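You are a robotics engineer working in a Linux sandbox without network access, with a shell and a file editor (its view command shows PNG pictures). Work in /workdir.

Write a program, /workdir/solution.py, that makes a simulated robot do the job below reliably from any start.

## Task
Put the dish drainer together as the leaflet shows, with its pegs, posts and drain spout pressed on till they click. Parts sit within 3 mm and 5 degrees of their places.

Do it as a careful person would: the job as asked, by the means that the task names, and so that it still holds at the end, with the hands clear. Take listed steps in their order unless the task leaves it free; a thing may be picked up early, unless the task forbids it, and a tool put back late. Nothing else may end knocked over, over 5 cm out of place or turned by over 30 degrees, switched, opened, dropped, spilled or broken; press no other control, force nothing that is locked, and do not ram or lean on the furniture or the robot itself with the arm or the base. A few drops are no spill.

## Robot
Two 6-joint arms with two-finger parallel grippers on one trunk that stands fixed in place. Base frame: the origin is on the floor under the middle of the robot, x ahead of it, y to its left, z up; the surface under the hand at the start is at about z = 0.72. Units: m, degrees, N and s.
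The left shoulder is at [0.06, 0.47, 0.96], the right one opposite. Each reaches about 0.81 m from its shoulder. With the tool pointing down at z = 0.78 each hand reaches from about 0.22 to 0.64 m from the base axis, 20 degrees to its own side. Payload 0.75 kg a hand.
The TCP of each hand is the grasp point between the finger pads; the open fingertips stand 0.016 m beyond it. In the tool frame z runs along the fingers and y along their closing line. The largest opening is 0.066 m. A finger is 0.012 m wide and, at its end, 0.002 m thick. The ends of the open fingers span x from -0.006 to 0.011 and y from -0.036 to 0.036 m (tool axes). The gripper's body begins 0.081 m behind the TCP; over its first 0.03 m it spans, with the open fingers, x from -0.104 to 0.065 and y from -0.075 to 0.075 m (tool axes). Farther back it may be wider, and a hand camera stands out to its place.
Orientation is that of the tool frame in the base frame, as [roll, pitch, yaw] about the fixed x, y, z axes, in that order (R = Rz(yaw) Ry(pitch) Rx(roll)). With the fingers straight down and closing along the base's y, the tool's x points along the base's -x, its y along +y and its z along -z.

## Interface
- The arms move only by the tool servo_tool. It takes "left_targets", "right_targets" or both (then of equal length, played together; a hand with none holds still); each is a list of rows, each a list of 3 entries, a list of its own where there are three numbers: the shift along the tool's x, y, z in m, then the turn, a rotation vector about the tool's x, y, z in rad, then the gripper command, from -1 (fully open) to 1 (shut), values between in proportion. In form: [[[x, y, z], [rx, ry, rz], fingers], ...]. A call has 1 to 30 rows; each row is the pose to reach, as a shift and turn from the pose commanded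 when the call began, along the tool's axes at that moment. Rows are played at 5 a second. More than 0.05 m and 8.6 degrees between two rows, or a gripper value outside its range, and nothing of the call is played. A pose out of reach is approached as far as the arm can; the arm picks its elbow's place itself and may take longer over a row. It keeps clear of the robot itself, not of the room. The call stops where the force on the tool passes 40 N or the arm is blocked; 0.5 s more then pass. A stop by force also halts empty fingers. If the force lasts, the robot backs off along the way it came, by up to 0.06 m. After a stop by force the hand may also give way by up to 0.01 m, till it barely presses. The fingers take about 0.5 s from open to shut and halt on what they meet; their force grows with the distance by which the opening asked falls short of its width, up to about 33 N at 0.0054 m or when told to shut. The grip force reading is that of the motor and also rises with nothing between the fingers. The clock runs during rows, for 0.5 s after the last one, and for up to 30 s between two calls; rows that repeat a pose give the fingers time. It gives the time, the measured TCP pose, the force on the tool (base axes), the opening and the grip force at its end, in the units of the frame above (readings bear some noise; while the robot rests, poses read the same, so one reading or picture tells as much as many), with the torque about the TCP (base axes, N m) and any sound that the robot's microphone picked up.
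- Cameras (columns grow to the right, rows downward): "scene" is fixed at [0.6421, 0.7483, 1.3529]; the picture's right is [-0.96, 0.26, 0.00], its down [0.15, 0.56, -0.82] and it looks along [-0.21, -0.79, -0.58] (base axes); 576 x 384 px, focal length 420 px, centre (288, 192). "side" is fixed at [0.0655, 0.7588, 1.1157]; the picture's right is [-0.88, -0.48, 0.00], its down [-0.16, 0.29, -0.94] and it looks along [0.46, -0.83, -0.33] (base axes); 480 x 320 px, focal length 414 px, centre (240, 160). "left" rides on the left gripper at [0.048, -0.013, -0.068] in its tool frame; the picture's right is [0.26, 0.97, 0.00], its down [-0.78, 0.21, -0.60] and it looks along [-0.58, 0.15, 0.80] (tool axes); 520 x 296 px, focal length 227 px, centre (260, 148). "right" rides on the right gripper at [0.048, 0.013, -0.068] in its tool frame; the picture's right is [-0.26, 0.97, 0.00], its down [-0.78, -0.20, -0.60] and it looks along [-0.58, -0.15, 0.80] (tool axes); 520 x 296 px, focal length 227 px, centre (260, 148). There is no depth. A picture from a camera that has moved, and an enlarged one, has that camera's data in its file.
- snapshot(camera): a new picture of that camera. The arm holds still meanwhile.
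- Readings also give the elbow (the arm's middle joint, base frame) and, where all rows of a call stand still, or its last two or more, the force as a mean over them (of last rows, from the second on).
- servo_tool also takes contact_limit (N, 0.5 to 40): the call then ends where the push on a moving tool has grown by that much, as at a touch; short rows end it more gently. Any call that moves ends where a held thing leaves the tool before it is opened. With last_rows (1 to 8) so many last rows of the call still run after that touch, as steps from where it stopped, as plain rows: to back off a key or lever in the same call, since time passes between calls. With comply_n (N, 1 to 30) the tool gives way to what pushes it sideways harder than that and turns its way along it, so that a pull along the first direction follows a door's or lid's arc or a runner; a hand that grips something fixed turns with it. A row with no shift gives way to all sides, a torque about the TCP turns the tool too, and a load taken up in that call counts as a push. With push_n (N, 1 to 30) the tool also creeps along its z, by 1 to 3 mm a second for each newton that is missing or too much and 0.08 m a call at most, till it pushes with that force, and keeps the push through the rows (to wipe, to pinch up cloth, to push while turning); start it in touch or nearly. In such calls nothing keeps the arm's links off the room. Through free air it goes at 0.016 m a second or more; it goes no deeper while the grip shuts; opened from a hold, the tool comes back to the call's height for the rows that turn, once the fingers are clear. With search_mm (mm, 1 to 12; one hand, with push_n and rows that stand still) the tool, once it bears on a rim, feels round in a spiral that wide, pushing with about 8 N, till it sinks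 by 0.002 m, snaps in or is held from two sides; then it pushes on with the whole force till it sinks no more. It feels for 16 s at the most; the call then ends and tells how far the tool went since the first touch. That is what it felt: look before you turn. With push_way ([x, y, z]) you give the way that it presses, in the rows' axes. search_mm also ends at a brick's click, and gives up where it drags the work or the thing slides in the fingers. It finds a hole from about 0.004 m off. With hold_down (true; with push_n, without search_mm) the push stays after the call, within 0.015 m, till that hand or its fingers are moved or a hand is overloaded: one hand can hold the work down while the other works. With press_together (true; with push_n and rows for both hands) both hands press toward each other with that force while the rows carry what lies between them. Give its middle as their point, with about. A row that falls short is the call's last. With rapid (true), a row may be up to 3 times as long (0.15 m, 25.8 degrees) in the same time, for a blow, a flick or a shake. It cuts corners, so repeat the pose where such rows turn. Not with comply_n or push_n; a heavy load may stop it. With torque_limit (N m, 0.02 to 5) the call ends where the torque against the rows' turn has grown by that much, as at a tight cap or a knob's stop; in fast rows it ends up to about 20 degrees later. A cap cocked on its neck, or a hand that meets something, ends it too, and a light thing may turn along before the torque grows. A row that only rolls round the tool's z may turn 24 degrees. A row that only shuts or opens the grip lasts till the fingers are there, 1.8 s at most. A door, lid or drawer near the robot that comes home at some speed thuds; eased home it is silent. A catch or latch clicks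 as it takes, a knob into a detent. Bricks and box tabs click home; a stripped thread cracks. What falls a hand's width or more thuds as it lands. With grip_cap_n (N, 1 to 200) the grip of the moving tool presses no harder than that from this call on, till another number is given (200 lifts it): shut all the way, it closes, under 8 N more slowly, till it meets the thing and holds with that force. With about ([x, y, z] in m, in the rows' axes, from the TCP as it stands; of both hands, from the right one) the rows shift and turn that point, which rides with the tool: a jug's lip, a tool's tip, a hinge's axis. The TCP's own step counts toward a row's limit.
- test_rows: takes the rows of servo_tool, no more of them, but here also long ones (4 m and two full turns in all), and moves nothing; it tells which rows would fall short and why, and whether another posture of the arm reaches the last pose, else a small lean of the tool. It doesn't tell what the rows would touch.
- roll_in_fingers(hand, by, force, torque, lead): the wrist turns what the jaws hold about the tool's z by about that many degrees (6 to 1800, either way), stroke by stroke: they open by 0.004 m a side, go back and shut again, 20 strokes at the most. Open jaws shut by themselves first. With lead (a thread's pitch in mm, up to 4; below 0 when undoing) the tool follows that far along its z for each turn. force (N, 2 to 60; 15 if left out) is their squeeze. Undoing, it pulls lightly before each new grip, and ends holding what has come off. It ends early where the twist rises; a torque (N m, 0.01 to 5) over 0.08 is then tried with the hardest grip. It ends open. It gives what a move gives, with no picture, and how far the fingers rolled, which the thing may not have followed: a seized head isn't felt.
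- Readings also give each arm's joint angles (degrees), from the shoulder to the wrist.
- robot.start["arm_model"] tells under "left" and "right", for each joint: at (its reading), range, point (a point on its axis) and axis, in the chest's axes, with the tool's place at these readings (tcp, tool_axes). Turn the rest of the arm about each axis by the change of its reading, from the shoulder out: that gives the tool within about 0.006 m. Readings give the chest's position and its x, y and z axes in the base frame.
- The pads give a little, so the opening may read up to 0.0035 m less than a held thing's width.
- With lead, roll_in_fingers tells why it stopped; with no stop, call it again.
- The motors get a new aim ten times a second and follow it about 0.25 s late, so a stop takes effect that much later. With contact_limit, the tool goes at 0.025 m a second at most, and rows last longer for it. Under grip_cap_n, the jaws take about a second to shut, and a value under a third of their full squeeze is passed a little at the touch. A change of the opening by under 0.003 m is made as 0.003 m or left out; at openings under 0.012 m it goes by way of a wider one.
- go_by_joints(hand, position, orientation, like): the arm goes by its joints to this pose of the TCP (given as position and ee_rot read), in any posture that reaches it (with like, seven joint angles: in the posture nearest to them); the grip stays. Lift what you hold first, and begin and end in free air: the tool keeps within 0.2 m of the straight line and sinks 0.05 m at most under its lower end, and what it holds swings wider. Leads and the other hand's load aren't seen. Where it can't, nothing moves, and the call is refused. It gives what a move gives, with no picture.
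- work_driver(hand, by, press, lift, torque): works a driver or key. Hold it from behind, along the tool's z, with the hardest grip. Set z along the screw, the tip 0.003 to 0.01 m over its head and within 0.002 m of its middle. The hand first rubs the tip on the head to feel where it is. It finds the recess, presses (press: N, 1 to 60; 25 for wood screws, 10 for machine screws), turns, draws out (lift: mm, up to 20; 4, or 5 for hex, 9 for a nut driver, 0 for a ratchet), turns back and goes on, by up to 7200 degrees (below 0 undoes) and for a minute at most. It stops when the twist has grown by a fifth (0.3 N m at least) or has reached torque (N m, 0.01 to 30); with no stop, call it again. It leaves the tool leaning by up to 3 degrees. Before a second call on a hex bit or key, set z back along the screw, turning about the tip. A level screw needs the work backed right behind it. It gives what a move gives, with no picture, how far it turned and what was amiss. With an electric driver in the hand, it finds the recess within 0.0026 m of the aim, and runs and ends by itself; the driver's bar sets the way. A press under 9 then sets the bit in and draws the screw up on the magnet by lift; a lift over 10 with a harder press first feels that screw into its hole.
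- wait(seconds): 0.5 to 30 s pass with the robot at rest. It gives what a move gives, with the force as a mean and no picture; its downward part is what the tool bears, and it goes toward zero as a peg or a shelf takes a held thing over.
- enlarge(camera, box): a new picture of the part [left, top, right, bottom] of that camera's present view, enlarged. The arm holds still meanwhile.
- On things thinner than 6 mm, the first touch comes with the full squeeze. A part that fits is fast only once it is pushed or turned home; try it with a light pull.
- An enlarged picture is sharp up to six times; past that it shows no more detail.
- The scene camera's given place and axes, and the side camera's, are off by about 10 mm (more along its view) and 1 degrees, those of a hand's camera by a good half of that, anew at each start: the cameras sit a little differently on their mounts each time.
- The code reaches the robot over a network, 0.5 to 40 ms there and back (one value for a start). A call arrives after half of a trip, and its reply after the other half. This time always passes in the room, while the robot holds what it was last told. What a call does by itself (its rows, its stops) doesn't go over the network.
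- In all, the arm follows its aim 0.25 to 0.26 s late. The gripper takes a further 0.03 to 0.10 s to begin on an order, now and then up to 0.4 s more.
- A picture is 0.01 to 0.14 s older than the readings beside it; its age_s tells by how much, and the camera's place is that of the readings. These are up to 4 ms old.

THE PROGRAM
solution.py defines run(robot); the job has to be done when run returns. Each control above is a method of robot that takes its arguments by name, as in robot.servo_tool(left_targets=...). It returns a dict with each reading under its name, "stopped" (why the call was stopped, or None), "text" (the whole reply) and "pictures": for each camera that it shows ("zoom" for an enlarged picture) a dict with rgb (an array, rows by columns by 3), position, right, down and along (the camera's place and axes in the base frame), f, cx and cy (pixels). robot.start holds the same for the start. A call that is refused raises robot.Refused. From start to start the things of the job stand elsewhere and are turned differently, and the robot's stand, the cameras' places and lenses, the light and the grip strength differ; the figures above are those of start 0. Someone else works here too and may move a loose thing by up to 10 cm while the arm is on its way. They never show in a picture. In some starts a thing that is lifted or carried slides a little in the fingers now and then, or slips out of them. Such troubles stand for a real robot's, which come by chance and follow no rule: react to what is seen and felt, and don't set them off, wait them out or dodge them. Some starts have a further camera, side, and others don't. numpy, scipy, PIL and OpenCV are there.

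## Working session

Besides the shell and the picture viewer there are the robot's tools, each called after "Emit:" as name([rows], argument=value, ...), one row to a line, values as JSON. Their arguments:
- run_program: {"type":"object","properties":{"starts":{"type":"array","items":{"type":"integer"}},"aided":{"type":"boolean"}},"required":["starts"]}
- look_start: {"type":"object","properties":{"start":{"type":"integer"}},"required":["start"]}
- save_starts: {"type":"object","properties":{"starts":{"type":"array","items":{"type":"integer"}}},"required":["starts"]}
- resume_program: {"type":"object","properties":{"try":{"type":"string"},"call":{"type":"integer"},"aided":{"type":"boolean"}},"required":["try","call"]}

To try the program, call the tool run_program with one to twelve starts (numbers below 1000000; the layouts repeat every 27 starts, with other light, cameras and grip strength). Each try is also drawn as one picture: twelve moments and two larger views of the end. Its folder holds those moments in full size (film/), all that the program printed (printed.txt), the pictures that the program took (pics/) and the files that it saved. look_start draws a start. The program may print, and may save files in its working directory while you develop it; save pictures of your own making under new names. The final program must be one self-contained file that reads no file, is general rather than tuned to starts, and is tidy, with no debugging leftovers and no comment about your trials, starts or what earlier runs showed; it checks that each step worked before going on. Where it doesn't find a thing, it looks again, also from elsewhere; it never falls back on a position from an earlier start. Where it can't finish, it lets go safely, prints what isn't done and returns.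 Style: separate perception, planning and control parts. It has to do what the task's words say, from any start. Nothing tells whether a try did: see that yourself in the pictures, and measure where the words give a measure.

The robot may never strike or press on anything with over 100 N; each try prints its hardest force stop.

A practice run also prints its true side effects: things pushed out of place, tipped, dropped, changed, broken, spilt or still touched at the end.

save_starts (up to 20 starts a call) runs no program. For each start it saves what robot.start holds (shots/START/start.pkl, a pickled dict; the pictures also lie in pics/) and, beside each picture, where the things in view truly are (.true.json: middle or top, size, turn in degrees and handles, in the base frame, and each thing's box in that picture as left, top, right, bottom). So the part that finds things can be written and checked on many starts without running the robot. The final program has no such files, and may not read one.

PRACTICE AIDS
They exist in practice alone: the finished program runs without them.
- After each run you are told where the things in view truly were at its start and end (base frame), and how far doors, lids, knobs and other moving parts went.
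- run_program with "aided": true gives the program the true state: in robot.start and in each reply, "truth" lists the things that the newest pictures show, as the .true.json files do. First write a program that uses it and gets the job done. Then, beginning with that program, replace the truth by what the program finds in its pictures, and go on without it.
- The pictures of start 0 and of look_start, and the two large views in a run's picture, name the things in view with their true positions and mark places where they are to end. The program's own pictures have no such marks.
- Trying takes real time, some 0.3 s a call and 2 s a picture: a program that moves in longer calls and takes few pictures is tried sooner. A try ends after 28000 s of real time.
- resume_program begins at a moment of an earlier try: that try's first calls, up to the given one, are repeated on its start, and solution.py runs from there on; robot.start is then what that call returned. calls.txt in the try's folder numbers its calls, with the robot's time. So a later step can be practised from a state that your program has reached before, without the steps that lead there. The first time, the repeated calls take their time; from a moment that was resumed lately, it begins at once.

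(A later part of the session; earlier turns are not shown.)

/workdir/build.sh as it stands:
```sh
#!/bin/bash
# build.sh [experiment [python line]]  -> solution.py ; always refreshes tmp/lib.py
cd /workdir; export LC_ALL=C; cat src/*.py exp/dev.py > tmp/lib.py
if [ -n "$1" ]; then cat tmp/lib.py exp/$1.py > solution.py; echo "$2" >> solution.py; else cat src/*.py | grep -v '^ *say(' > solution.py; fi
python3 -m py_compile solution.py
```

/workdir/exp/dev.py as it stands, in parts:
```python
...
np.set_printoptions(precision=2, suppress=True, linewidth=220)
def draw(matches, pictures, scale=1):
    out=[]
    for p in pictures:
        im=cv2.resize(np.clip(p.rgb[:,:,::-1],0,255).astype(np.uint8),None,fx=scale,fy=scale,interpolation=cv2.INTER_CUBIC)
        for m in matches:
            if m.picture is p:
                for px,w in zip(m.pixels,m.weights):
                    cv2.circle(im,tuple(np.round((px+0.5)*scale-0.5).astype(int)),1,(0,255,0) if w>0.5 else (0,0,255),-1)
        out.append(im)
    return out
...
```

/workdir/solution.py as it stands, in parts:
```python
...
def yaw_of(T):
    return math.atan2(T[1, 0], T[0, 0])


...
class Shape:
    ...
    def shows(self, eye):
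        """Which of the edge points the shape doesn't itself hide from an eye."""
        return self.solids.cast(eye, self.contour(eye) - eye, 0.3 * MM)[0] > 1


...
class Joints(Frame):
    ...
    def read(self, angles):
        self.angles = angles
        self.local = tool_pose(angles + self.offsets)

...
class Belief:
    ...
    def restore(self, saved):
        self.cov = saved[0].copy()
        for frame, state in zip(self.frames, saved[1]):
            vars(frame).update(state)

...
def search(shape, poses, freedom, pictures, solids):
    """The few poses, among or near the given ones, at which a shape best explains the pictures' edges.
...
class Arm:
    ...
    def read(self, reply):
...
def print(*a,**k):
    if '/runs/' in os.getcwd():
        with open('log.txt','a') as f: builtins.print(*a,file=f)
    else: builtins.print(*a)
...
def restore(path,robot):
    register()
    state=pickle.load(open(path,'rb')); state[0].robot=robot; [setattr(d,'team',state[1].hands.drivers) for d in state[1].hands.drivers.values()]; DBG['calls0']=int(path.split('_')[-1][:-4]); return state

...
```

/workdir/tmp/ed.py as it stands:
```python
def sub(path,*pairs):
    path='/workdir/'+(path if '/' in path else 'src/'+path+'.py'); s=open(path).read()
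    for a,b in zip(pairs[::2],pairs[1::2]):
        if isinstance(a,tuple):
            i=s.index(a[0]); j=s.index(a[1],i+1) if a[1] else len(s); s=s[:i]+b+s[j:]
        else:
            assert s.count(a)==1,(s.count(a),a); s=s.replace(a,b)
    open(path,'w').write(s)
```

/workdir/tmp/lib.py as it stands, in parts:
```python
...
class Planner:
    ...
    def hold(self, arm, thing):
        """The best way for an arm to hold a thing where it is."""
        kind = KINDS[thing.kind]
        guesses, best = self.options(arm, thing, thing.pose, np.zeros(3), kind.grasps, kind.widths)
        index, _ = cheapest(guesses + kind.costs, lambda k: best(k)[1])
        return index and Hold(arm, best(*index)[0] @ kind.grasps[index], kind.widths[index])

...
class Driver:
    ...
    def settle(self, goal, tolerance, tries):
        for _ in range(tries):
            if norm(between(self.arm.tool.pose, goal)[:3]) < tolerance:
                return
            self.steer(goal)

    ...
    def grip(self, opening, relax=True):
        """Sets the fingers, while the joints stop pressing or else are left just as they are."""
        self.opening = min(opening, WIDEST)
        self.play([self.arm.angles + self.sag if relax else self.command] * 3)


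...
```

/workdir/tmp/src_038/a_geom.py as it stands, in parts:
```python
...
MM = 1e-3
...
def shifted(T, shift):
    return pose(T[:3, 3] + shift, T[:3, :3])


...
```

```bash
cd /workdir/tmp && cat > e3.py <<'E'
from ed import sub
sub('n_skill',
'''        self.drivers[hold.arm].settle(shifted(tool, -Z * min''','''        self.drivers[hold.arm].grip(hold.width + 5 * MM, relax=False)
        self.drivers[hold.arm].settle(shifted(tool, -Z * min''')
E
python3 e3.py; cd ..; ./build.sh; cat src/a_geom.py src/b_arm.py src/c_shape.py src/e_belief.py
```

```text
import collections
import contextlib
import functools
import itertools
import math
import re

import cv2
import numpy as np
from scipy import ndimage
from scipy.spatial import ConvexHull
from scipy.spatial.distance import cdist
from scipy.spatial.transform import Rotation

# =============================================================================
# Geometry: poses are 4 x 4 matrices, lengths are in metres, angles in radians.
# =============================================================================

MM = 1e-3
DEG = math.pi / 180
X, Y, Z = np.eye(3)


def unit(v):
    v = np.asarray(v, float)
    return v / np.maximum(np.linalg.norm(v, axis=-1, keepdims=True), 1e-12)


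def norm(v):
    return float(np.linalg.norm(v))


def wrap(angle, period=2 * math.pi):
    return (angle + period / 2) % period - period / 2


def rot(vector):
    """The rotation matrix of a rotation vector."""
    return cv2.Rodrigues(np.asarray(vector, float))[0]


def rotvec(matrix):
    return Rotation.from_matrix(matrix[:3, :3]).as_rotvec()


def pose(position=(0, 0, 0), rotation=None):
    T = np.eye(4)
    T[:3, 3] = position
    if rotation is not None:
        T[:3, :3] = rotation
    return T


def flat_pose(x, y, z, yaw):
    return pose((x, y, z), rot(Z * yaw))


def yaw_of(T):
    return math.atan2(T[1, 0], T[0, 0])


def inv(T):
    return pose(-T[:3, :3].T @ T[:3, 3], T[:3, :3].T)


def apply(T, points):
    return np.asarray(points, float) @ T[:3, :3].T + T[:3, 3]


def shifted(T, shift):
    return pose(T[:3, 3] + shift, T[:3, :3])


def nudged(T, step):
    """T shifted by step[:3] and turned about its own origin by step[3:], in outer axes."""
    return pose(T[:3, 3] + step[:3], rot(step[3:]) @ T[:3, :3])


def between(A, B):
    """The step that nudges pose A onto pose B."""
    return np.r_[B[:3, 3] - A[:3, 3], rotvec(B[:3, :3] @ A[:3, :3].T)]


def skew(v):
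    return np.array([[0, -v[2], v[1]], [v[2], 0, -v[0]], [-v[1], v[0], 0]])


def turn_onto(a, b):
    """The least rotation that takes direction a to direction b."""
    a, b = unit(a), unit(b)
    axis = np.cross(a, b)
    if norm(axis) < 1e-9:
        axis = np.cross(a, X if abs(a[0]) < 0.9 else Y) * 1e-9
    return rot(unit(axis) * math.atan2(norm(np.cross(a, b)), a @ b))


def angle_between(a, b):
    return math.acos(np.clip(unit(a) @ unit(b), -1, 1))


def twists(T):
    """Takes a small step of T in its own axes to the shift at the origin and the turn that it amounts to."""
    matrix = np.zeros((6, 6))
    matrix[:3, :3] = matrix[3:, 3:] = T[:3, :3]
    matrix[:3, 3:] = skew(T[:3, 3]) @ T[:3, :3]
    return matrix


# =============================================================================
# Arm kinematics, in the frame of the arm's shoulder.
# =============================================================================

SHOULDERS = {"left": pose((0.06, 0.47, 0.96)), "right": pose((0.06, -0.47, 0.96))}
UPPER_ARM, FOREARM, HAND = np.array([0.05955, 0, 0.3]), 0.3, 0.19974
FLANGE = pose(X * HAND, rot(Y * math.pi / 2))
JOINT_AXES = (Z, Y, Y, X, Y, X)
JOINT_ORIGINS = (pose(), pose(), pose(UPPER_ARM, rot(-Y * math.pi / 2)), pose(X * FOREARM), pose(), pose())


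def link_frames(joints):
    """The poses of the six links and, last, of the tool."""
    frames = [pose()]
    for origin, axis, angle in zip(JOINT_ORIGINS, JOINT_AXES, joints):
        frames.append(frames[-1] @ origin @ pose(rotation=rot(axis * angle)))
    return frames[1:] + [frames[-1] @ FLANGE]


def tool_pose(joints):
    return link_frames(joints)[-1]


def jacobian(joints, point):
    """How a point that rides with the tool shifts and turns with each joint."""
    frames = np.array(link_frames(joints)[:6])
    axes = np.einsum("kij,kj->ki", frames[:, :3, :3], JOINT_AXES)
    return np.c_[np.cross(axes, point - frames[:, :3, 3]), axes].T


def solve_joints(tools):
    """Joint angles for one tool pose or a stack of them; NaN where out of reach."""
    wrist = tools[..., :3, 3] - HAND * tools[..., :3, 2]
    span, upper = np.linalg.norm(wrist, axis=-1), norm(UPPER_ARM)
    with np.errstate(invalid="ignore"):
        at_shoulder = np.arccos((upper ** 2 + span ** 2 - FOREARM ** 2) / (2 * upper * span))
        at_elbow = np.arccos((upper ** 2 + FOREARM ** 2 - span ** 2) / (2 * upper * FOREARM))
    waist = np.arctan2(wrist[..., 1], wrist[..., 0])
    rise = np.arcsin(wrist[..., 2] / span) + at_shoulder
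    shoulder = math.atan2(UPPER_ARM[2], UPPER_ARM[0]) - rise
    dip = math.pi - at_elbow - rise
    along = np.stack([np.cos(waist) * np.cos(dip), np.sin(waist) * np.cos(dip), -np.sin(dip)], -1)
    across = np.stack([-np.sin(waist), np.cos(waist), 0 * waist], -1)
    M = np.stack([along, across, np.cross(along, across)], -2) @ tools[..., :3, :3] @ FLANGE[:3, :3].T
    return np.stack([waist, shoulder, dip - shoulder + math.pi / 2, np.arctan2(M[..., 1, 0], -M[..., 2, 0]),
                     np.arccos(np.clip(M[..., 0, 0], -1, 1)), np.arctan2(M[..., 0, 1], M[..., 0, 2])], -1)


# =============================================================================
# Shapes: convex solids (what hides and what collides) and edges (what shows).
# =============================================================================

BLANK, TEAL, YELLOW, ORANGE, WOOD, WHITE, METAL, GREY, BLACK, PAPER = range(10)
FACES = 12


class Solids:
    """A set of convex solids, each bounded by planes, with points along their edges."""

    def __init__(self, normals, offsets, centres, radii, paints, wire):
        self.normals, self.offsets, self.centres = normals, offsets, centres
        self.radii, self.paints, self.wire = radii, paints, wire

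    @staticmethod
    def hull(corners, paint):
        planes = ConvexHull(corners).equations
        planes = planes[~np.tril(planes[:, :3] @ planes[:, :3].T > 1 - 1e-7, -1).any(1)]
        on_plane = (np.abs(corners @ planes[:, :3].T + planes[:, 3]) < 1e-7).astype(int)
        wire = [np.linspace(corners[i], corners[j], int(norm(corners[i] - corners[j]) / (5 * MM)) + 2)[1:-1]
                for i, j in zip(*np.nonzero(np.tril(on_plane @ on_plane.T, -1) >= 2))]
        planes = np.resize(planes, (1, FACES, 4))
        centre = corners.mean(0, keepdims=True)
        return Solids(planes[..., :3], planes[..., 3], centre, np.linalg.norm(corners - centre, axis=1).max()[None],
                      np.array([paint]), np.vstack([corners] + wire))

    @staticmethod
    def join(sets):
        return Solids(*(np.concatenate(column) for column in zip(*(vars(s).values() for s in sets))))

    def moved(self, T):
        normals = self.normals @ T[:3, :3].T
        return Solids(normals, self.offsets - normals @ T[:3, 3], apply(T, self.centres), self.radii, self.paints,
                      apply(T, self.wire))

    def near(self, point, radius):
        """Only what lies within a radius of a point."""
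        keep = np.linalg.norm(self.centres - point, axis=1) < self.radii + radius
        return Solids(self.normals[keep], self.offsets[keep], self.centres[keep], self.radii[keep], self.paints[keep],
                      self.wire[cdist([point], self.wire)[0] < radius])

    def cast(self, eye, rays, shrink=0.0):
        """How far each ray goes (in its own lengths) till it meets a solid, and that solid's paint."""
        depth, paint = np.full(len(rays), np.inf), np.full(len(rays), BLANK)
        centres = self.centres - eye
        tangent = np.sum(centres ** 2, 1) - self.radii ** 2
        m, n = np.nonzero(centres @ unit(rays).T > np.where(tangent > 0, np.sqrt(np.abs(tangent)), -np.inf)[:, None])
        slope = np.einsum("kfi,ki->kf", self.normals[m], rays[n]) + 1e-12
        crossing = -(self.normals @ eye + self.offsets + shrink)[m] / slope
        enter, leave = np.where(slope < 0, crossing, -np.inf).max(1), np.where(slope > 0, crossing, np.inf).min(1)
        hits = np.nonzero((enter > 0) & (enter < leave))[0]
        hits = hits[np.argsort(-enter[hits])]
        depth[n[hits]], paint[n[hits]] = enter[hits], self.paints[m[hits]]
        return depth, paint

    def distance(self, points, limit):
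        """The least distance of the points from the solids (below 0: inside), up to a limit."""
        m, n = np.nonzero(cdist(self.centres, points) < self.radii[:, None] + limit)
        return (np.einsum("kfi,ki->kf", self.normals[m], points[n]) + self.offsets[m]).max(1).min(initial=limit)

    def gap(self, other, limit):
        middle = self.centres.mean(0)
        other = other.near(middle, np.linalg.norm(self.wire - middle, axis=1).max() + limit)
        return min(self.distance(other.wire, limit), other.distance(self.wire, limit))


class Shape:
    """A model built in millimetres. Edges with a radius are the outlines of round bars."""

    def __init__(self, paint):
        self.paint, self._edges, self._solids = paint, [], []

    def edge(self, points, tangents, radius):
        n = len(points)
        for side in (1, -1) if np.any(radius) else (1,):
            self._edges.append(np.c_[points * MM, np.broadcast_to(unit(tangents), (n, 3)),
                                     np.broadcast_to(side * radius, n) * MM, np.full(n, self.paint)])

    def line(self, a, b, n, radius=0.0, end_radius=None):
        share = (np.arange(n) + 0.5) / max(n, 1)
        way = np.subtract(b, a)
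        self.edge(a + share[:, None] * way, way, radius + ((end_radius or radius) - radius) * share)

    def arc(self, centre, u, v, size, n, radius=0.0, span=2 * math.pi):
        angle = (np.arange(n)[:, None] + 0.5) / n * span
        self.edge(centre + size * (np.cos(angle) * u + np.sin(angle) * v),
                  np.cos(angle) * v - np.sin(angle) * u, radius)

    def ring(self, centre, size, n, axis=Z):
        self.arc(centre, *turn_onto(Z, axis).T[:2], size, n)

    def outline(self, half_x, half_y, z, corner, counts, radius=0.0):
        """A level rectangle with round corners."""
        for s in (1, -1):
            self.line((corner - half_x, s * half_y, z), (half_x - corner, s * half_y, z), counts[0], radius)
            self.line((s * half_x, corner - half_y, z), (s * half_x, half_y - corner, z), counts[1], radius)
            for t in (1, -1):
                centre = (s * (half_x - corner), t * (half_y - corner), z)
                self.arc(centre, s * X, t * Y, corner, counts[2], radius, math.pi / 2)

    def solid(self, corners):
        self._solids.append(Solids.hull(np.array(corners, float) * MM, self.paint))

    def rod(self, a, b, radius, n=0, end_radius=None):
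        self.line(a, b, n, radius, end_radius)
        angle = np.arange(FACES - 2) * 2 * math.pi / (FACES - 2)
        circle = np.c_[np.cos(angle), np.sin(angle)] @ turn_onto(Z, np.subtract(b, a)).T[:2]
        self.solid(np.r_[a + radius * circle, b + (end_radius or radius) * circle])

    def stud(self, x, y, foot, top, radius, n=3):
        self.rod((x, y, foot), (x, y, top), radius, n)
        self.ring((x, y, top), radius - 0.25, int(8 + 0.8 * radius))

    def block(self, a, b, counts=(0, 0, 0)):
        corners = np.array(list(itertools.product(*zip(a, b))), float)
        self.solid(corners)
        for axis, n in enumerate(counts):
            for start in corners[corners[:, axis] == a[axis]]:
                self.line(start, start + np.eye(3)[axis] * (b[axis] - a[axis]), n)

    def include(self, shape, T):
        self._edges.append(np.c_[apply(T, shape.points), shape.tangents @ T[:3, :3].T, shape.radii, shape.paints])
        self._solids.append(shape.solids.moved(T))

    def done(self):
        edges = np.vstack(self._edges)
        self.points, self.tangents, self.radii, self.paints = edges[:, :3], edges[:, 3:6], edges[:, 6:7], edges[:, 7]
        self.solids = Solids.join(self._solids)
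        self.middle = (self.solids.wire.min(0) + self.solids.wire.max(0)) / 2
        self.length_axis = np.ptp(self.solids.wire, axis=0).argmax()
        return self

    def contour(self, eye):
        """The edge points as they show from an eye."""
        out = eye - self.points
        out -= self.tangents * np.sum(out * self.tangents, 1, keepdims=True)
        sine = np.minimum(np.abs(self.radii) / (np.linalg.norm(out, axis=1, keepdims=True) + 1e-9), 1)
        aside = np.cross(self.tangents, unit(out))
        return self.points + np.abs(self.radii) * sine * unit(out) + self.radii * np.sqrt(1 - sine ** 2) * aside

    def shows(self, eye):
        """Which of the edge points the shape doesn't itself hide from an eye."""
        return self.solids.cast(eye, self.contour(eye) - eye, 0.3 * MM)[0] > 1


# =============================================================================
# Perception, 1: one Gaussian belief over the errors of arms, cameras and things.
# =============================================================================

def spread(millimetres, degrees):
    return np.r_[np.broadcast_to(millimetres, 3) * MM, np.broadcast_to(degrees, 3) * DEG]


class Frame:
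    """A pose relative to a parent frame, or to the robot's base."""

    def __init__(self, local, parent=None):
        self.local, self.parent, self.slot = local, parent, None

    @property
    def pose(self):
        return self.parent.pose @ self.local if self.parent else self.local

    def own_effect(self):
        return twists(self.pose)

    def correct(self, step):
        self.local = self.local @ pose(step[:3], rot(step[3:]))


class Joints(Frame):
    """An arm: its joints stand off their readings by unknown offsets."""

    def __init__(self, parent):
        super().__init__(pose(), parent)
        self.angles, self.offsets = np.zeros(6), np.zeros(6)

    def read(self, angles):
        self.angles = angles
        self.local = tool_pose(angles + self.offsets)

    def own_effect(self):
        return twists(self.parent.pose) @ jacobian(self.angles + self.offsets, np.zeros(3))

    def correct(self, step):
        self.offsets = self.offsets + step
        self.read(self.angles)


class Thing(Frame):
    def __init__(self, kind, local, parent=None):
        super().__init__(local, parent)
        self.kind, self.shape, self.taken_at = kind, SHAPES[kind], None

    @property
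    def middle(self):
        return apply(self.pose, self.shape.middle)

    def points(self):
        return apply(self.pose, self.shape.points)

    def solids(self):
        return self.shape.solids.moved(self.pose)


def solids_of(things):
    return Solids.join([thing.solids() for thing in things])


class Belief:
    def __init__(self):
        self.frames, self.cov = [], np.zeros((0, 0))

    def track(self, frame, sigmas, about=None):
        """Begins to estimate a frame afresh."""
        if frame.slot is None:
            frame.slot = slice(len(self.cov), len(self.cov) + 6)
            self.frames.append(frame)
            self.cov = np.pad(self.cov, (0, 6))
        self.loosen(frame, sigmas, about, keep=0.0)
        return frame

    def loosen(self, frame, sigmas, about=None, keep=1.0):
        """Lets a frame have moved by so much, along and round the axes of the pose 'about'."""
        own = np.diag(sigmas) if about is None else twists(inv(frame.pose) @ about) * sigmas
        self.cov[frame.slot] *= keep
        self.cov[:, frame.slot] *= keep
        self.cov[frame.slot, frame.slot] += own @ own.T

    def effect(self, frame):
        """How the frame moves with each of the errors."""
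        matrix = np.zeros((6, len(self.cov)))
        while frame:
            if frame.slot:
                matrix[:, frame.slot] = frame.own_effect()
            frame = frame.parent
        return matrix

    def effect_within(self, frame, other):
        return twists(inv(frame.pose)) @ (self.effect(frame) - self.effect(other))

    def doubt(self, frame, other):
        """How far a frame may be off along and round its own axes, judged from another frame."""
        rows = self.effect_within(frame, other)
        return np.sqrt(np.diag(rows @ self.cov @ rows.T))

    def observe(self, frame, other, T, sigmas):
        """Takes a frame, judged from another, to have the pose T, give or take so much."""
        rows = self.effect_within(frame, other)
        link, own = self.cov @ rows.T, rows @ self.cov @ rows.T
        self.correct(link @ np.linalg.solve(own + np.diag(sigmas / 5) ** 2, between(pose(), inv(frame.pose) @ T)))
        self.cov = self.cov - link @ np.linalg.solve(own + np.diag(sigmas) ** 2, link.T)

    def saved(self):
        return self.cov.copy(), [dict(vars(frame)) for frame in self.frames]

    def restore(self, saved):
        self.cov = saved[0].copy()
        for frame, state in zip(self.frames, saved[1]):
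            vars(frame).update(state)

    @contextlib.contextmanager
    def on_trial(self):
        """What is learnt in here is forgotten again."""
        saved = self.saved()
        yield
        self.restore(saved)

    def correct(self, step):
        for frame in self.frames:
            frame.correct(step[frame.slot])
```

```bash
cd /workdir; sed -n 1,104p src/d_models.py; sed -n 160,222p src/d_models.py; cat src/f_vision.py
```

```text
# =============================================================================
# Models of the kit, its holders and the robot. A part goes home along its own -z.
# =============================================================================

SIGNS = (1, -1)
TRAY_FLOOR = 16
TRAY_LENGTH = 0.317
HOOP_ROWS = (14, 46, 78, 110)
PEG_STUDS = ((40, -34), (-40, -34), (-40, -108))
CORNERS = ((90, 145), (-90, 145), (90, -145), (-90, -145))
CUP_FRAME = np.array([34, -110, 0])
NIPPLE = np.array([-45, -164, 23.3])


def tray_shape():
    s = Shape(TEAL)
    s.outline(103.55, 158.4, 32.8, 12, (24, 38, 4), 1.3)
    s.outline(101.65, 156.6, 22, 9, (16, 26, 3), 3.15)
    s.solid([(a * x, b * y, z) for a in SIGNS for b in SIGNS for x, y in ((103, 150), (95, 158)) for z in (13, 16)])
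    for a in SIGNS:
        s.block((a * 104.6, -147, 15), (a * 102.4, 147, 33.6))
        s.block((-92, a * 159.5, 15), (92, a * 157.3, 33.6))
        for y in HOOP_ROWS:
            s.stud(a * 45, y, TRAY_FLOOR, 32.7, 7.4)
            s.ring((a * 45, y, 32.7), 3.45, 10)
        s.block(CUP_FRAME + (-31.55, a * 31.55, 15), CUP_FRAME + (31.55, a * 28.6, 27.6), (10, 0, 0))
        for b in SIGNS:
            s.block(CUP_FRAME + (b * 31.55, a * 28.6, 15), CUP_FRAME + (b * 28.6, a * 12, 27.6), (0, 3, 1))
            s.rod((a * 92, b * 147, 16), (a * 92, b * 147, 32.4), 12.5)
    for x, y in CORNERS:
        s.rod((x, y, 0), (x, y, 13), 8)
        s.stud(x, y, TRAY_FLOOR, 33.4, 11)
        s.stud(x, y, 33.4, 47.8, 4, 4)
    for x, y in PEG_STUDS:
        s.stud(x, y, TRAY_FLOOR, 20.2, 10.9, 1)
        s.stud(x, y, 20.2, 34.5, 4.85, 4)
    s.rod(NIPPLE + 5 * Y, NIPPLE, 10, 2)
    s.ring(NIPPLE, 10, 16, Y)
    s.rod(NIPPLE, NIPPLE - 13.6 * Y, 6.35, 5)
    s.ring(NIPPLE - 13.6 * Y, 6, 14, Y)
    return s.done()


def hoop_shape():
    s = Shape(METAL)
    for a in SIGNS:
        s.rod((a * 45, 0, 0), (a * 45, 0, 65.6), 2.9, 16)
        s.ring((a * 45, 0, 0), 2.6, 6)
        s.arc((a * 22.6, 0, 65.6), a * X, Z, 22.4, 7, 2.9, math.pi / 2)
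        bend = [(a * (22.6 + 22.4 * math.cos(t)), 0, 65.6 + 22.4 * math.sin(t)) for t in np.linspace(0, 1.7, 5)]
        for start, end in zip(bend, bend[1:]):
            s.rod(start, end, 2.6)
    s.paint = GREY
    s.rod((-19.8, 0, 88), (19.8, 0, 88), 5.9, 12)
    for a in SIGNS:
        s.ring((a * 19.8, 0, 88), 5.6, 14, X)
    return s.done()


def peg_shape():
    s = Shape(YELLOW)
    s.ring((0, 0, 0), 9.25, 18)
    s.rod((0, 0, 0), (0, 0, 16), 9.45, 4)
    s.rod((0, 0, 16), (0, 0, 94.7), 9.45, 20, 7.2)
    s.arc((0, 0, 94.7), X, Y, 1.9, 14, 5.3)
    s.rod((0, 0, 94.7), (0, 0, 99.7), 7.2, 0, 3.7)
    return s.done()


def post_shape():
    s = Shape(WHITE)
    s.ring((0, 0, 0), 7.8, 18)
    s.stud(0, 0, 0, 70, 8, 20)
    s.stud(0, 0, 70, 86.3, 4.1, 4)
    return s.done()


def cup_shape():
    s = Shape(WHITE)
    s.outline(26.6, 26.6, 74.1, 4.3, (10, 10, 2), 1.2)
    s.outline(27, 27, 1, 4.5, (8, 8, 1), 1)
    s.block((-26, -26, 0), (26, 26, 3))
    for a in SIGNS:
        s.block((a * 27.8, -24, 0.5), (a * 25.5, 24, 74.6))
        s.block((-24, a * 27.8, 0.5), (24, a * 25.5, 74.6))
        for b in SIGNS:
            s.line((a * 22.4, b * 22.4, 0), (a * 22.4, b * 22.4, 74), 10, 5.5)
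            s.solid([(a * x, b * y, z) for z in (0.5, 74.6)
                     for x, y in ((27.8, 23.5), (26.3, 26.3), (23.5, 27.8), (23.5, 25.5), (25.5, 23.5))])
            s.block((a * 3, b * 26, 2), (a * 5, b * 21.1, 71.3), (1, 2, 8))
    return s.done()


def divider_shape():
    s = Shape(ORANGE)
    s.block((-1.85, -24.15, 0), (1.85, 24.15, 74), (1, 10, 14))
    s.block((-5.65, -13.4, 74), (5.65, 13.4, 91.3), (3, 8, 5))
    return s.done()


def spout_shape():
    s = Shape(GREY)
    for shoulder in SHOULDERS.values():
        s.rod(shoulder[:3, 3] / MM - 120 * Z, shoulder[:3, 3] / MM, 80)
    return s.done()


def finger_shape(side):
    """In the tool's axes, with the pad at y = 0."""
    def section(back):
        return np.array([(x, side * y, 15.55 - back) for x in (-1.26 - 0.355 * back, 8.6 + 0.203 * back)
                         for y in (0.1 * back, min(2.1 + 0.436 * back, 27))])
    s = Shape(BLACK)
    tip = section(0)
    for start, end in zip(tip, section(28)):
        s.line(start, end, 10)
    for i, j, n in ((0, 2, 4), (1, 3, 4), (0, 1, 1), (2, 3, 1)):
        s.line(tip[i], tip[j], n)
    s.solid(np.r_[tip, section(57)])
    s.block((-27, side * 5.7, -41.5), (24, side * 29, -75))
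    return s.done()


def palm_shape(camera_y):
    s = Shape(BLACK)
    s.block((-22, -76, -73), (22, 76, -97))
    s.block((-40, -45, -92), (40, 45, -98))
    s.block((42, camera_y - 11, -68), (66, camera_y + 11, -90))
    s.solid([(x, y, z) for y in (-25, 25) for x, z in ((-100, -95), (-112, -120), (-72, -140), (-28, -132), (-28, -110))])
    s.rod((0, 0, -97), (0, 0, -225), 35)
    return s.done()


def limb_shape(end, radius):
    """A link of an arm, with the housing of the joint that it starts from."""
    s = Shape(BLACK)
    s.block((-30, -54, -28), (62, 54, 28))
    for k in range(3):
        s.rod(end / MM * k / 3, end / MM * (k + 1) / 3, radius)
    return s.done()


SHAPES = {"tray": tray_shape(), "hoop": hoop_shape(), "peg": peg_shape(), "post": post_shape(), "cup": cup_shape(),
          "divider": divider_shape(), "spout": spout_shape(), "rail": rail_shape(), "peg board": peg_board_shape(),
          "hoop board": hoop_board_shape(), "divider stand": divider_stand_shape(), "leaflet": leaflet_shape(),
          "finger": finger_shape(1), "thumb": finger_shape(-1), "left palm": palm_shape(-14),
          "right palm": palm_shape(14), "upper arm": limb_shape(UPPER_ARM, 50), "forearm": limb_shape(X * FOREARM, 34),
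          "platform": platform_shape()}


def seat(x, y, z, yaw=0.0):
    return flat_pose(x * MM, y * MM, z * MM, yaw)


# What is on the table, with the parts that each holder carries.
KIT = (("tray", []), ("leaflet", []),
       ("peg board", [("post", seat(26, y, 8)) if y % 52 else ("peg", seat(-26, y, 8)) for y in range(-78, 79, 26)]),
       ("hoop board", [("hoop", seat(0, y, 8)) for y in (-48, -16, 16, 48)]),
       ("divider stand", [("divider", seat(0, 0, 8))]), ("cup", []), ("rail", []), ("rail", []), ("spout", []))

# Which of a part's own directions may point up when it lies loose, the likeliest first.
SIDES_UP = {"hoop": [(0, 1, 0.035)], "peg": [(1, 0, -0.028), Z], "post": [X, Z], "cup": [Z, X, Y, -Z],
            "divider": [(1, 0, 0.05)], "spout": [(1, 0, -0.055), Z], "rail": [Z, Y]}


# =============================================================================
# Perception, 2: matching the edges of the models with those in the pictures.
# =============================================================================

DIM = 58  # Below this brightness a pixel may be black, whatever its hue.
GLOSS = 6  # For so many pixels from its edge a glossy thing may mirror its surroundings.


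def paint_of(rgb):
    red, green, blue = np.moveaxis(np.log(rgb + 4), -1, 0)
    redness, yellowness = red - green, green - blue
    warmth = redness + yellowness
    return np.select([redness < -0.36, (redness > 0.46) & (warmth > 0.93), (warmth > 0.8) & (yellowness > 2.6 * redness),
                      warmth > 0.45, rgb.max(-1) < DIM], [TEAL, ORANGE, YELLOW, WOOD, BLACK], BLANK)


# How well the paint of a model (row) goes with the paint that a pixel seems to have (column).
LIKENESS = np.array([
    # blank teal yellow orange wood white metal grey black
    [1.0, 0.0, 0.1, 0.1, 0.4, 0, 0, 0, 0.3],
    [0.0, 1.0, 0.0, 0.0, 0.0, 0, 0, 0, 0.2],
    [0.0, 0.0, 1.0, 0.3, 0.3, 0, 0, 0, 0.0],
    [0.0, 0.0, 0.3, 1.0, 0.3, 0, 0, 0, 0.0],
    [0.3, 0.0, 0.3, 0.5, 1.0, 0, 0, 0, 0.3],
    [1.0, 0.0, 0.0, 0.0, 0.3, 0, 0, 0, 0.1],
    [1.0, 0.3, 0.1, 0.1, 0.5, 0, 0, 0, 0.7],
    [0.8, 0.0, 0.0, 0.0, 0.1, 0, 0, 0, 1.0],
    [0.5, 0.0, 0.0, 0.0, 0.0, 0, 0, 0, 1.0],
    [1.0, 0.2, 0.1, 0.1, 0.1, 0, 0, 0, 0.1]])
STRESS_HUE = (2 * np.eye(3) - 1 / 3).astype(np.float32)
DARK = np.isin(np.arange(10), (GREY, BLACK)).astype(int)


class Picture:
    def __init__(self, shot, name, camera):
        self.name, self.camera, self.f = name, camera, shot["f"]
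        self.centre = np.array([shot["cx"], shot["cy"]]) - 0.5
        self.size = np.array(shot["rgb"].shape[1::-1])
        self.rgb = cv2.GaussianBlur(shot["rgb"].astype(np.float32), (0, 0), 0.7)

    @property
    def eye(self):
        return self.camera.pose[:3, 3]

    def project(self, points):
        """The pixels and depths of points."""
        local = apply(inv(self.camera.pose), points)
        return local[..., :2] / np.maximum(local[..., 2:], MM) * self.f + self.centre, local[..., 2]

    def rays(self, pixels):
        return np.c_[(pixels - self.centre) / self.f, np.ones(len(pixels))] @ self.camera.pose[:3, :3].T

    def holds(self, pixels, margin):
        return np.all((pixels > margin) & (pixels < self.size - 1 - margin), -1)

    def sample(self, pixels):
        return cv2.remap(self.rgb, pixels.astype(np.float32), None, cv2.INTER_LINEAR, borderMode=cv2.BORDER_REPLICATE)


class Match:
    """A thing's visible edge points in one picture, each with the steps in colour found across it."""
    MODEL_ERROR = spread(0.08, 0.05)

    def __init__(self, belief, picture, thing, solids, narrowing):
        self.picture, self.thing, self.count = picture, thing, 0
        T, camera, eye = thing.pose, picture.camera.pose, picture.eye
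        points = apply(T, thing.shape.contour(apply(inv(T), eye)))
        pixels, depth = picture.project(points)
        across = np.cross(unit(points - eye), thing.shape.tangents @ T[:3, :3].T) @ camera[:3, :3]
        seen = np.nonzero((depth > 0.02) & picture.holds(pixels, 3) & (np.linalg.norm(across, axis=1) > 0.2))[0]
        if len(seen) >= 6:
            seen = seen[solids.cast(eye, points[seen] - eye, 0.3 * MM)[0] > 1]
        if len(seen) < 6:
            return
        points, pixels, across, scale = points[seen], pixels[seen], unit(across[seen, :2]), picture.f / depth[seen]
        slope = np.c_[across, -np.sum(across * (pixels - picture.centre), 1) / picture.f] @ camera[:3, :3].T
        rows = np.c_[slope, np.cross(points, slope)] * scale[:, None]
        self.effect = belief.effect(thing) - belief.effect(picture.camera)
        doubt = np.sqrt(np.sum(rows @ (self.effect @ belief.cov @ self.effect.T) * rows, 1).clip(0))
        sharp = np.hypot(0.7, 0.15 * MM * scale)
        width = np.maximum(doubt * narrowing, sharp)
        aside = across * np.maximum(2, 0.8 * MM * scale)[:, None]
        sides = np.array([solids.cast(eye, picture.rays(pixels + s * aside))[1] for s in (-1, 1)])
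        use = (sides[0] != sides[1]) | ((width < 1.5 * MM * scale) & (sides[0] != BLACK))
        if use.sum() < 6:
            return
        self.count, self.indices, self.pixels = use.sum(), seen[use], pixels[use]
        self.rows, self.doubt, self.sharp = rows[use], doubt[use], sharp[use]
        error = twists(pose(points[use].mean(0))) * self.MODEL_ERROR
        self.error = error @ error.T
        self.find_steps(across[use], sides[:, use], width[use])

    def find_steps(self, across, sides, width):
        reach = int(np.clip(2.5 * width.max(), 3, 70))
        offsets = np.arange(-reach - GLOSS, reach + GLOSS + 1.0)
        grid = self.pixels[:, None] + offsets[:, None] * across[:, None]
        along = across[:, None, ::-1] * (1, -1)
        profile = sum(self.picture.sample(grid + k * along) for k in (-2.4, -1.2, 0, 1.2, 2.4)) / 5

        def at(values, offset):
            return values[:, GLOSS + offset:][:, :2 * reach + 1]

        change = 2 * np.linalg.norm(np.gradient(profile, axis=1) @ STRESS_HUE, axis=2)
        before, here, after = at(change, -1), at(change, 0), at(change, 1)
        level, paint = profile.max(2), paint_of(profile)
        contrast = here / (at(level, 0) + 25)
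        strength = np.clip((contrast - 0.035) / 0.15, 0, 1) * (here > before) * (here >= after)
        strength *= self.picture.holds(at(grid, 0), 1)
        for side, sign in zip(sides[..., None], (-1, 1)):
            likeness = np.maximum(LIKENESS[side, paint], LIKENESS[side, BLACK] * (level < DIM))
            strength *= np.maximum(at(likeness, 2 * sign), 0.7 * at(likeness, GLOSS * sign))
        strength[(DARK[sides[1]] - DARK[sides[0]])[:, None] * (at(level, 2) - at(level, -2)) > 0] *= 0.2
        blocked = (level < DIM * np.where(paint == BLANK, 1.5, 1)).all(1) & ~DARK[sides].any(0)
        self.worth = np.where(sides[0] != sides[1], 1, 0.3) * ~blocked
        places = offsets[GLOSS:-GLOSS] + np.clip((before - after) / np.minimum(before - 2 * here + after, -1e-6) / 2, -0.5, 0.5)
        best = np.argsort(-strength * (1 + contrast) * np.exp(-(places / width[:, None]) ** 2 / 8), 1)[:, :3]
        self.places, self.strength = np.take_along_axis(places, best, 1), np.take_along_axis(strength, best, 1)

    def evidence(self, step, narrowing):
        """The information matrix and vector, with each point drawn to the steps that lie near it."""
        width = np.maximum(self.doubt * narrowing, self.sharp)
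        miss = self.places - (self.rows @ (self.effect @ step))[:, None]
        pull = self.strength * np.exp(-0.5 * (miss / width[:, None]) ** 2)
        self.weights = pull.sum(1) / (pull.sum(1) + 0.15)
        weighted = self.rows.T * self.weights / (2 * width) ** 2
        matrix, vector = weighted @ self.rows, weighted @ ((pull * self.places).sum(1) / (pull.sum(1) + 1e-12))
        limit = self.effect.T @ np.linalg.inv(np.eye(6) + matrix @ self.error)
        return limit @ matrix @ self.effect, limit @ vector


NARROWINGS = ((1, 0.8, 0.6, 0.5), (0.4, 0.3, 0.22, 0.16), (0.12, 0.08, 0.05, 0.03), (0, 0, 0))
LEAST_SUPPORT = 0.3


def fit(belief, pictures, things, scenery, trust=1.0):
    """Corrects the belief till the things' edges lie on those in the pictures. Gives the final matches.
    With little trust, the belief stays open to better pictures."""
    size = len(belief.cov)
    moved = np.zeros(size)
    for stage in NARROWINGS:
        solids = solids_of(scenery)
        matches = [Match(belief, picture, thing, solids, stage[0]) for picture in pictures for thing in things]
        matches = [match for match in matches if match.count]
        step = np.zeros(size)
        for narrowing in stage:
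            matrix, vector = np.zeros((size, size)), np.zeros(size)
            for match in matches:
                more = match.evidence(step, narrowing)
                if narrowing or match.weights.mean() > LEAST_SUPPORT:
                    matrix += more[0]
                    vector += more[1]
            step = np.linalg.solve(np.eye(size) + belief.cov @ matrix, belief.cov @ vector - moved)
        belief.correct(step)
        moved += step
    cov = np.linalg.solve(np.eye(size) + trust * belief.cov @ matrix, belief.cov)
    belief.cov = (cov + cov.T) / 2
    return matches


def support(matches, things):
    """How far the pictures bear the things out, from 0 to about 0.8; None where they hardly show them."""
    counts = np.array([(0, 0)] + [(match.weights @ match.worth, match.worth.sum()) for match in matches if match.thing in things])
    borne, shown = (counts / (counts[:, 1:] + 25)).sum(0)
    return borne / shown if shown > 0.5 else None


def end_support(matches, rail):
    """How far the pictures bear out a rail's ends. Its long edges fit even when it has slid lengthwise."""
    crosswise = np.abs(rail.shape.tangents[:, 0]) < 0.7
    weights = [weight for match in matches if match.thing is rail for weight in match.weights[crosswise[match.indices]]]
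    return (sum(weights) + 3) / (len(weights) + 3)


def coverage(matches, thing):
    """Of the edge points that a thing turns to the cameras, the share that some picture bears out."""
    own = [match for match in matches if match.thing is thing]
    borne = {k for match in own for k in match.indices[match.weights > 0.4]}
    turned = np.any([thing.shape.shows(apply(inv(thing.pose), match.picture.eye)) for match in own], 0)
    return len(borne) / max(turned.sum(), 1)
```

```bash
cd /workdir/tmp && cat > e4.py <<'E'
from ed import sub
sub('a_geom','import collections\n','''"""Puts the dish drainer together in the leaflet's order: hoops, pegs, cup, divider, spout, posts and rails.

Perception fits edge models of the kit and the fingers to the pictures, and so estimates where the things are
together with the errors of the arms and cameras. Planning picks grasps, handovers, viewpoints and routes from that
estimate. Control guides each part into its seat while the other hand watches, presses it on till it clicks where it
has to, and looks at the result before it goes on.
"""

import collections
''')
sub('e_belief','''        yield
        self.restore(saved)
''','''        try:
            yield
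        finally:
            self.restore(saved)
''')
sub('p_task','''    """A seat that the leaflet shows."""
''','''    """A seat that the leaflet shows."""
''')
E
python3 e4.py; cd ..; ./build.sh; python3 - <<'E'
import ast,re,collections
src=open('solution.py').read(); t=ast.parse(src)
words=collections.Counter(re.findall(r'[A-Za-z_]\w*',src))
for n in ast.walk(t):
    names=[]
    if isinstance(n,(ast.FunctionDef,ast.ClassDef)): names=[n.name]
    if isinstance(n,ast.Name) and isinstance(n.ctx,ast.Store): names=[n.id]
    if isinstance(n,ast.Attribute) and isinstance(n.ctx,ast.Store): names=[n.attr]
    if isinstance(n,ast.alias): names=[n.asname or n.name]
    for k in names:
        if words[k]<2: print('unused',k)
for f in ast.walk(t):
    if isinstance(f,ast.FunctionDef):
        st={n.id for n in ast.walk(f) if isinstance(n,ast.Name) and isinstance(n.ctx,ast.Store)}|{a.arg for a in f.args.args}
        ld={n.id for n in ast.walk(f) if isinstance(n,ast.Name) and isinstance(n.ctx,ast.Load)}
        if st-ld-{'_','self'}: print(f.name,st-ld)
print(max(map(len,src.split('\n'))), src.count('\n'), 'say' in words, re.findall(r'\n\n\n\n',src), [w for w in ('truth','open','pickle','DBG') if re.search(r'\b'+w+r'[\(\.\[]',src)])
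E
grep -n "print(" solution.py; cp solution.py tmp/final_044.py; cp -r src tmp/src_044
```

```text
unused yaw_of
134 2369 False [] []
2079:            print(f"Letting go of the {self.part.kind} in its seat: {trouble}")
2349:                print(f"Trying again: {trouble}")
2360:        print("Not done: " + ", ".join(left) if left else "The drainer is put together.")
2368:        print(f"Giving up: {trouble}")
```

```bash
cd /workdir/tmp && python3 - <<'E'
from ed import sub
sub('a_geom','''def yaw_of(T):
    return math.atan2(T[1, 0], T[0, 0])


''','')
sub('exp/dev.py','def draw(matches','def yaw_of(T): return math.atan2(T[1, 0], T[0, 0])\ndef draw(matches')
E
cd ..; ./build.sh; grep -c yaw_of solution.py; cp solution.py tmp/final_044.py; rm -rf tmp/src_044; cp -r src tmp/src_044; tail -12 solution.py
```

```text
0
                self.hands.rest(arm)
        left = [place.kind for place in self.places if not place.done()]
        print("Not done: " + ", ".join(left) if left else "The drainer is put together.")


def run(robot):
    job = Job(robot)
    try:
        job.work()
    except Trouble as trouble:
        print(f"Giving up: {trouble}")
    job.finish()
```

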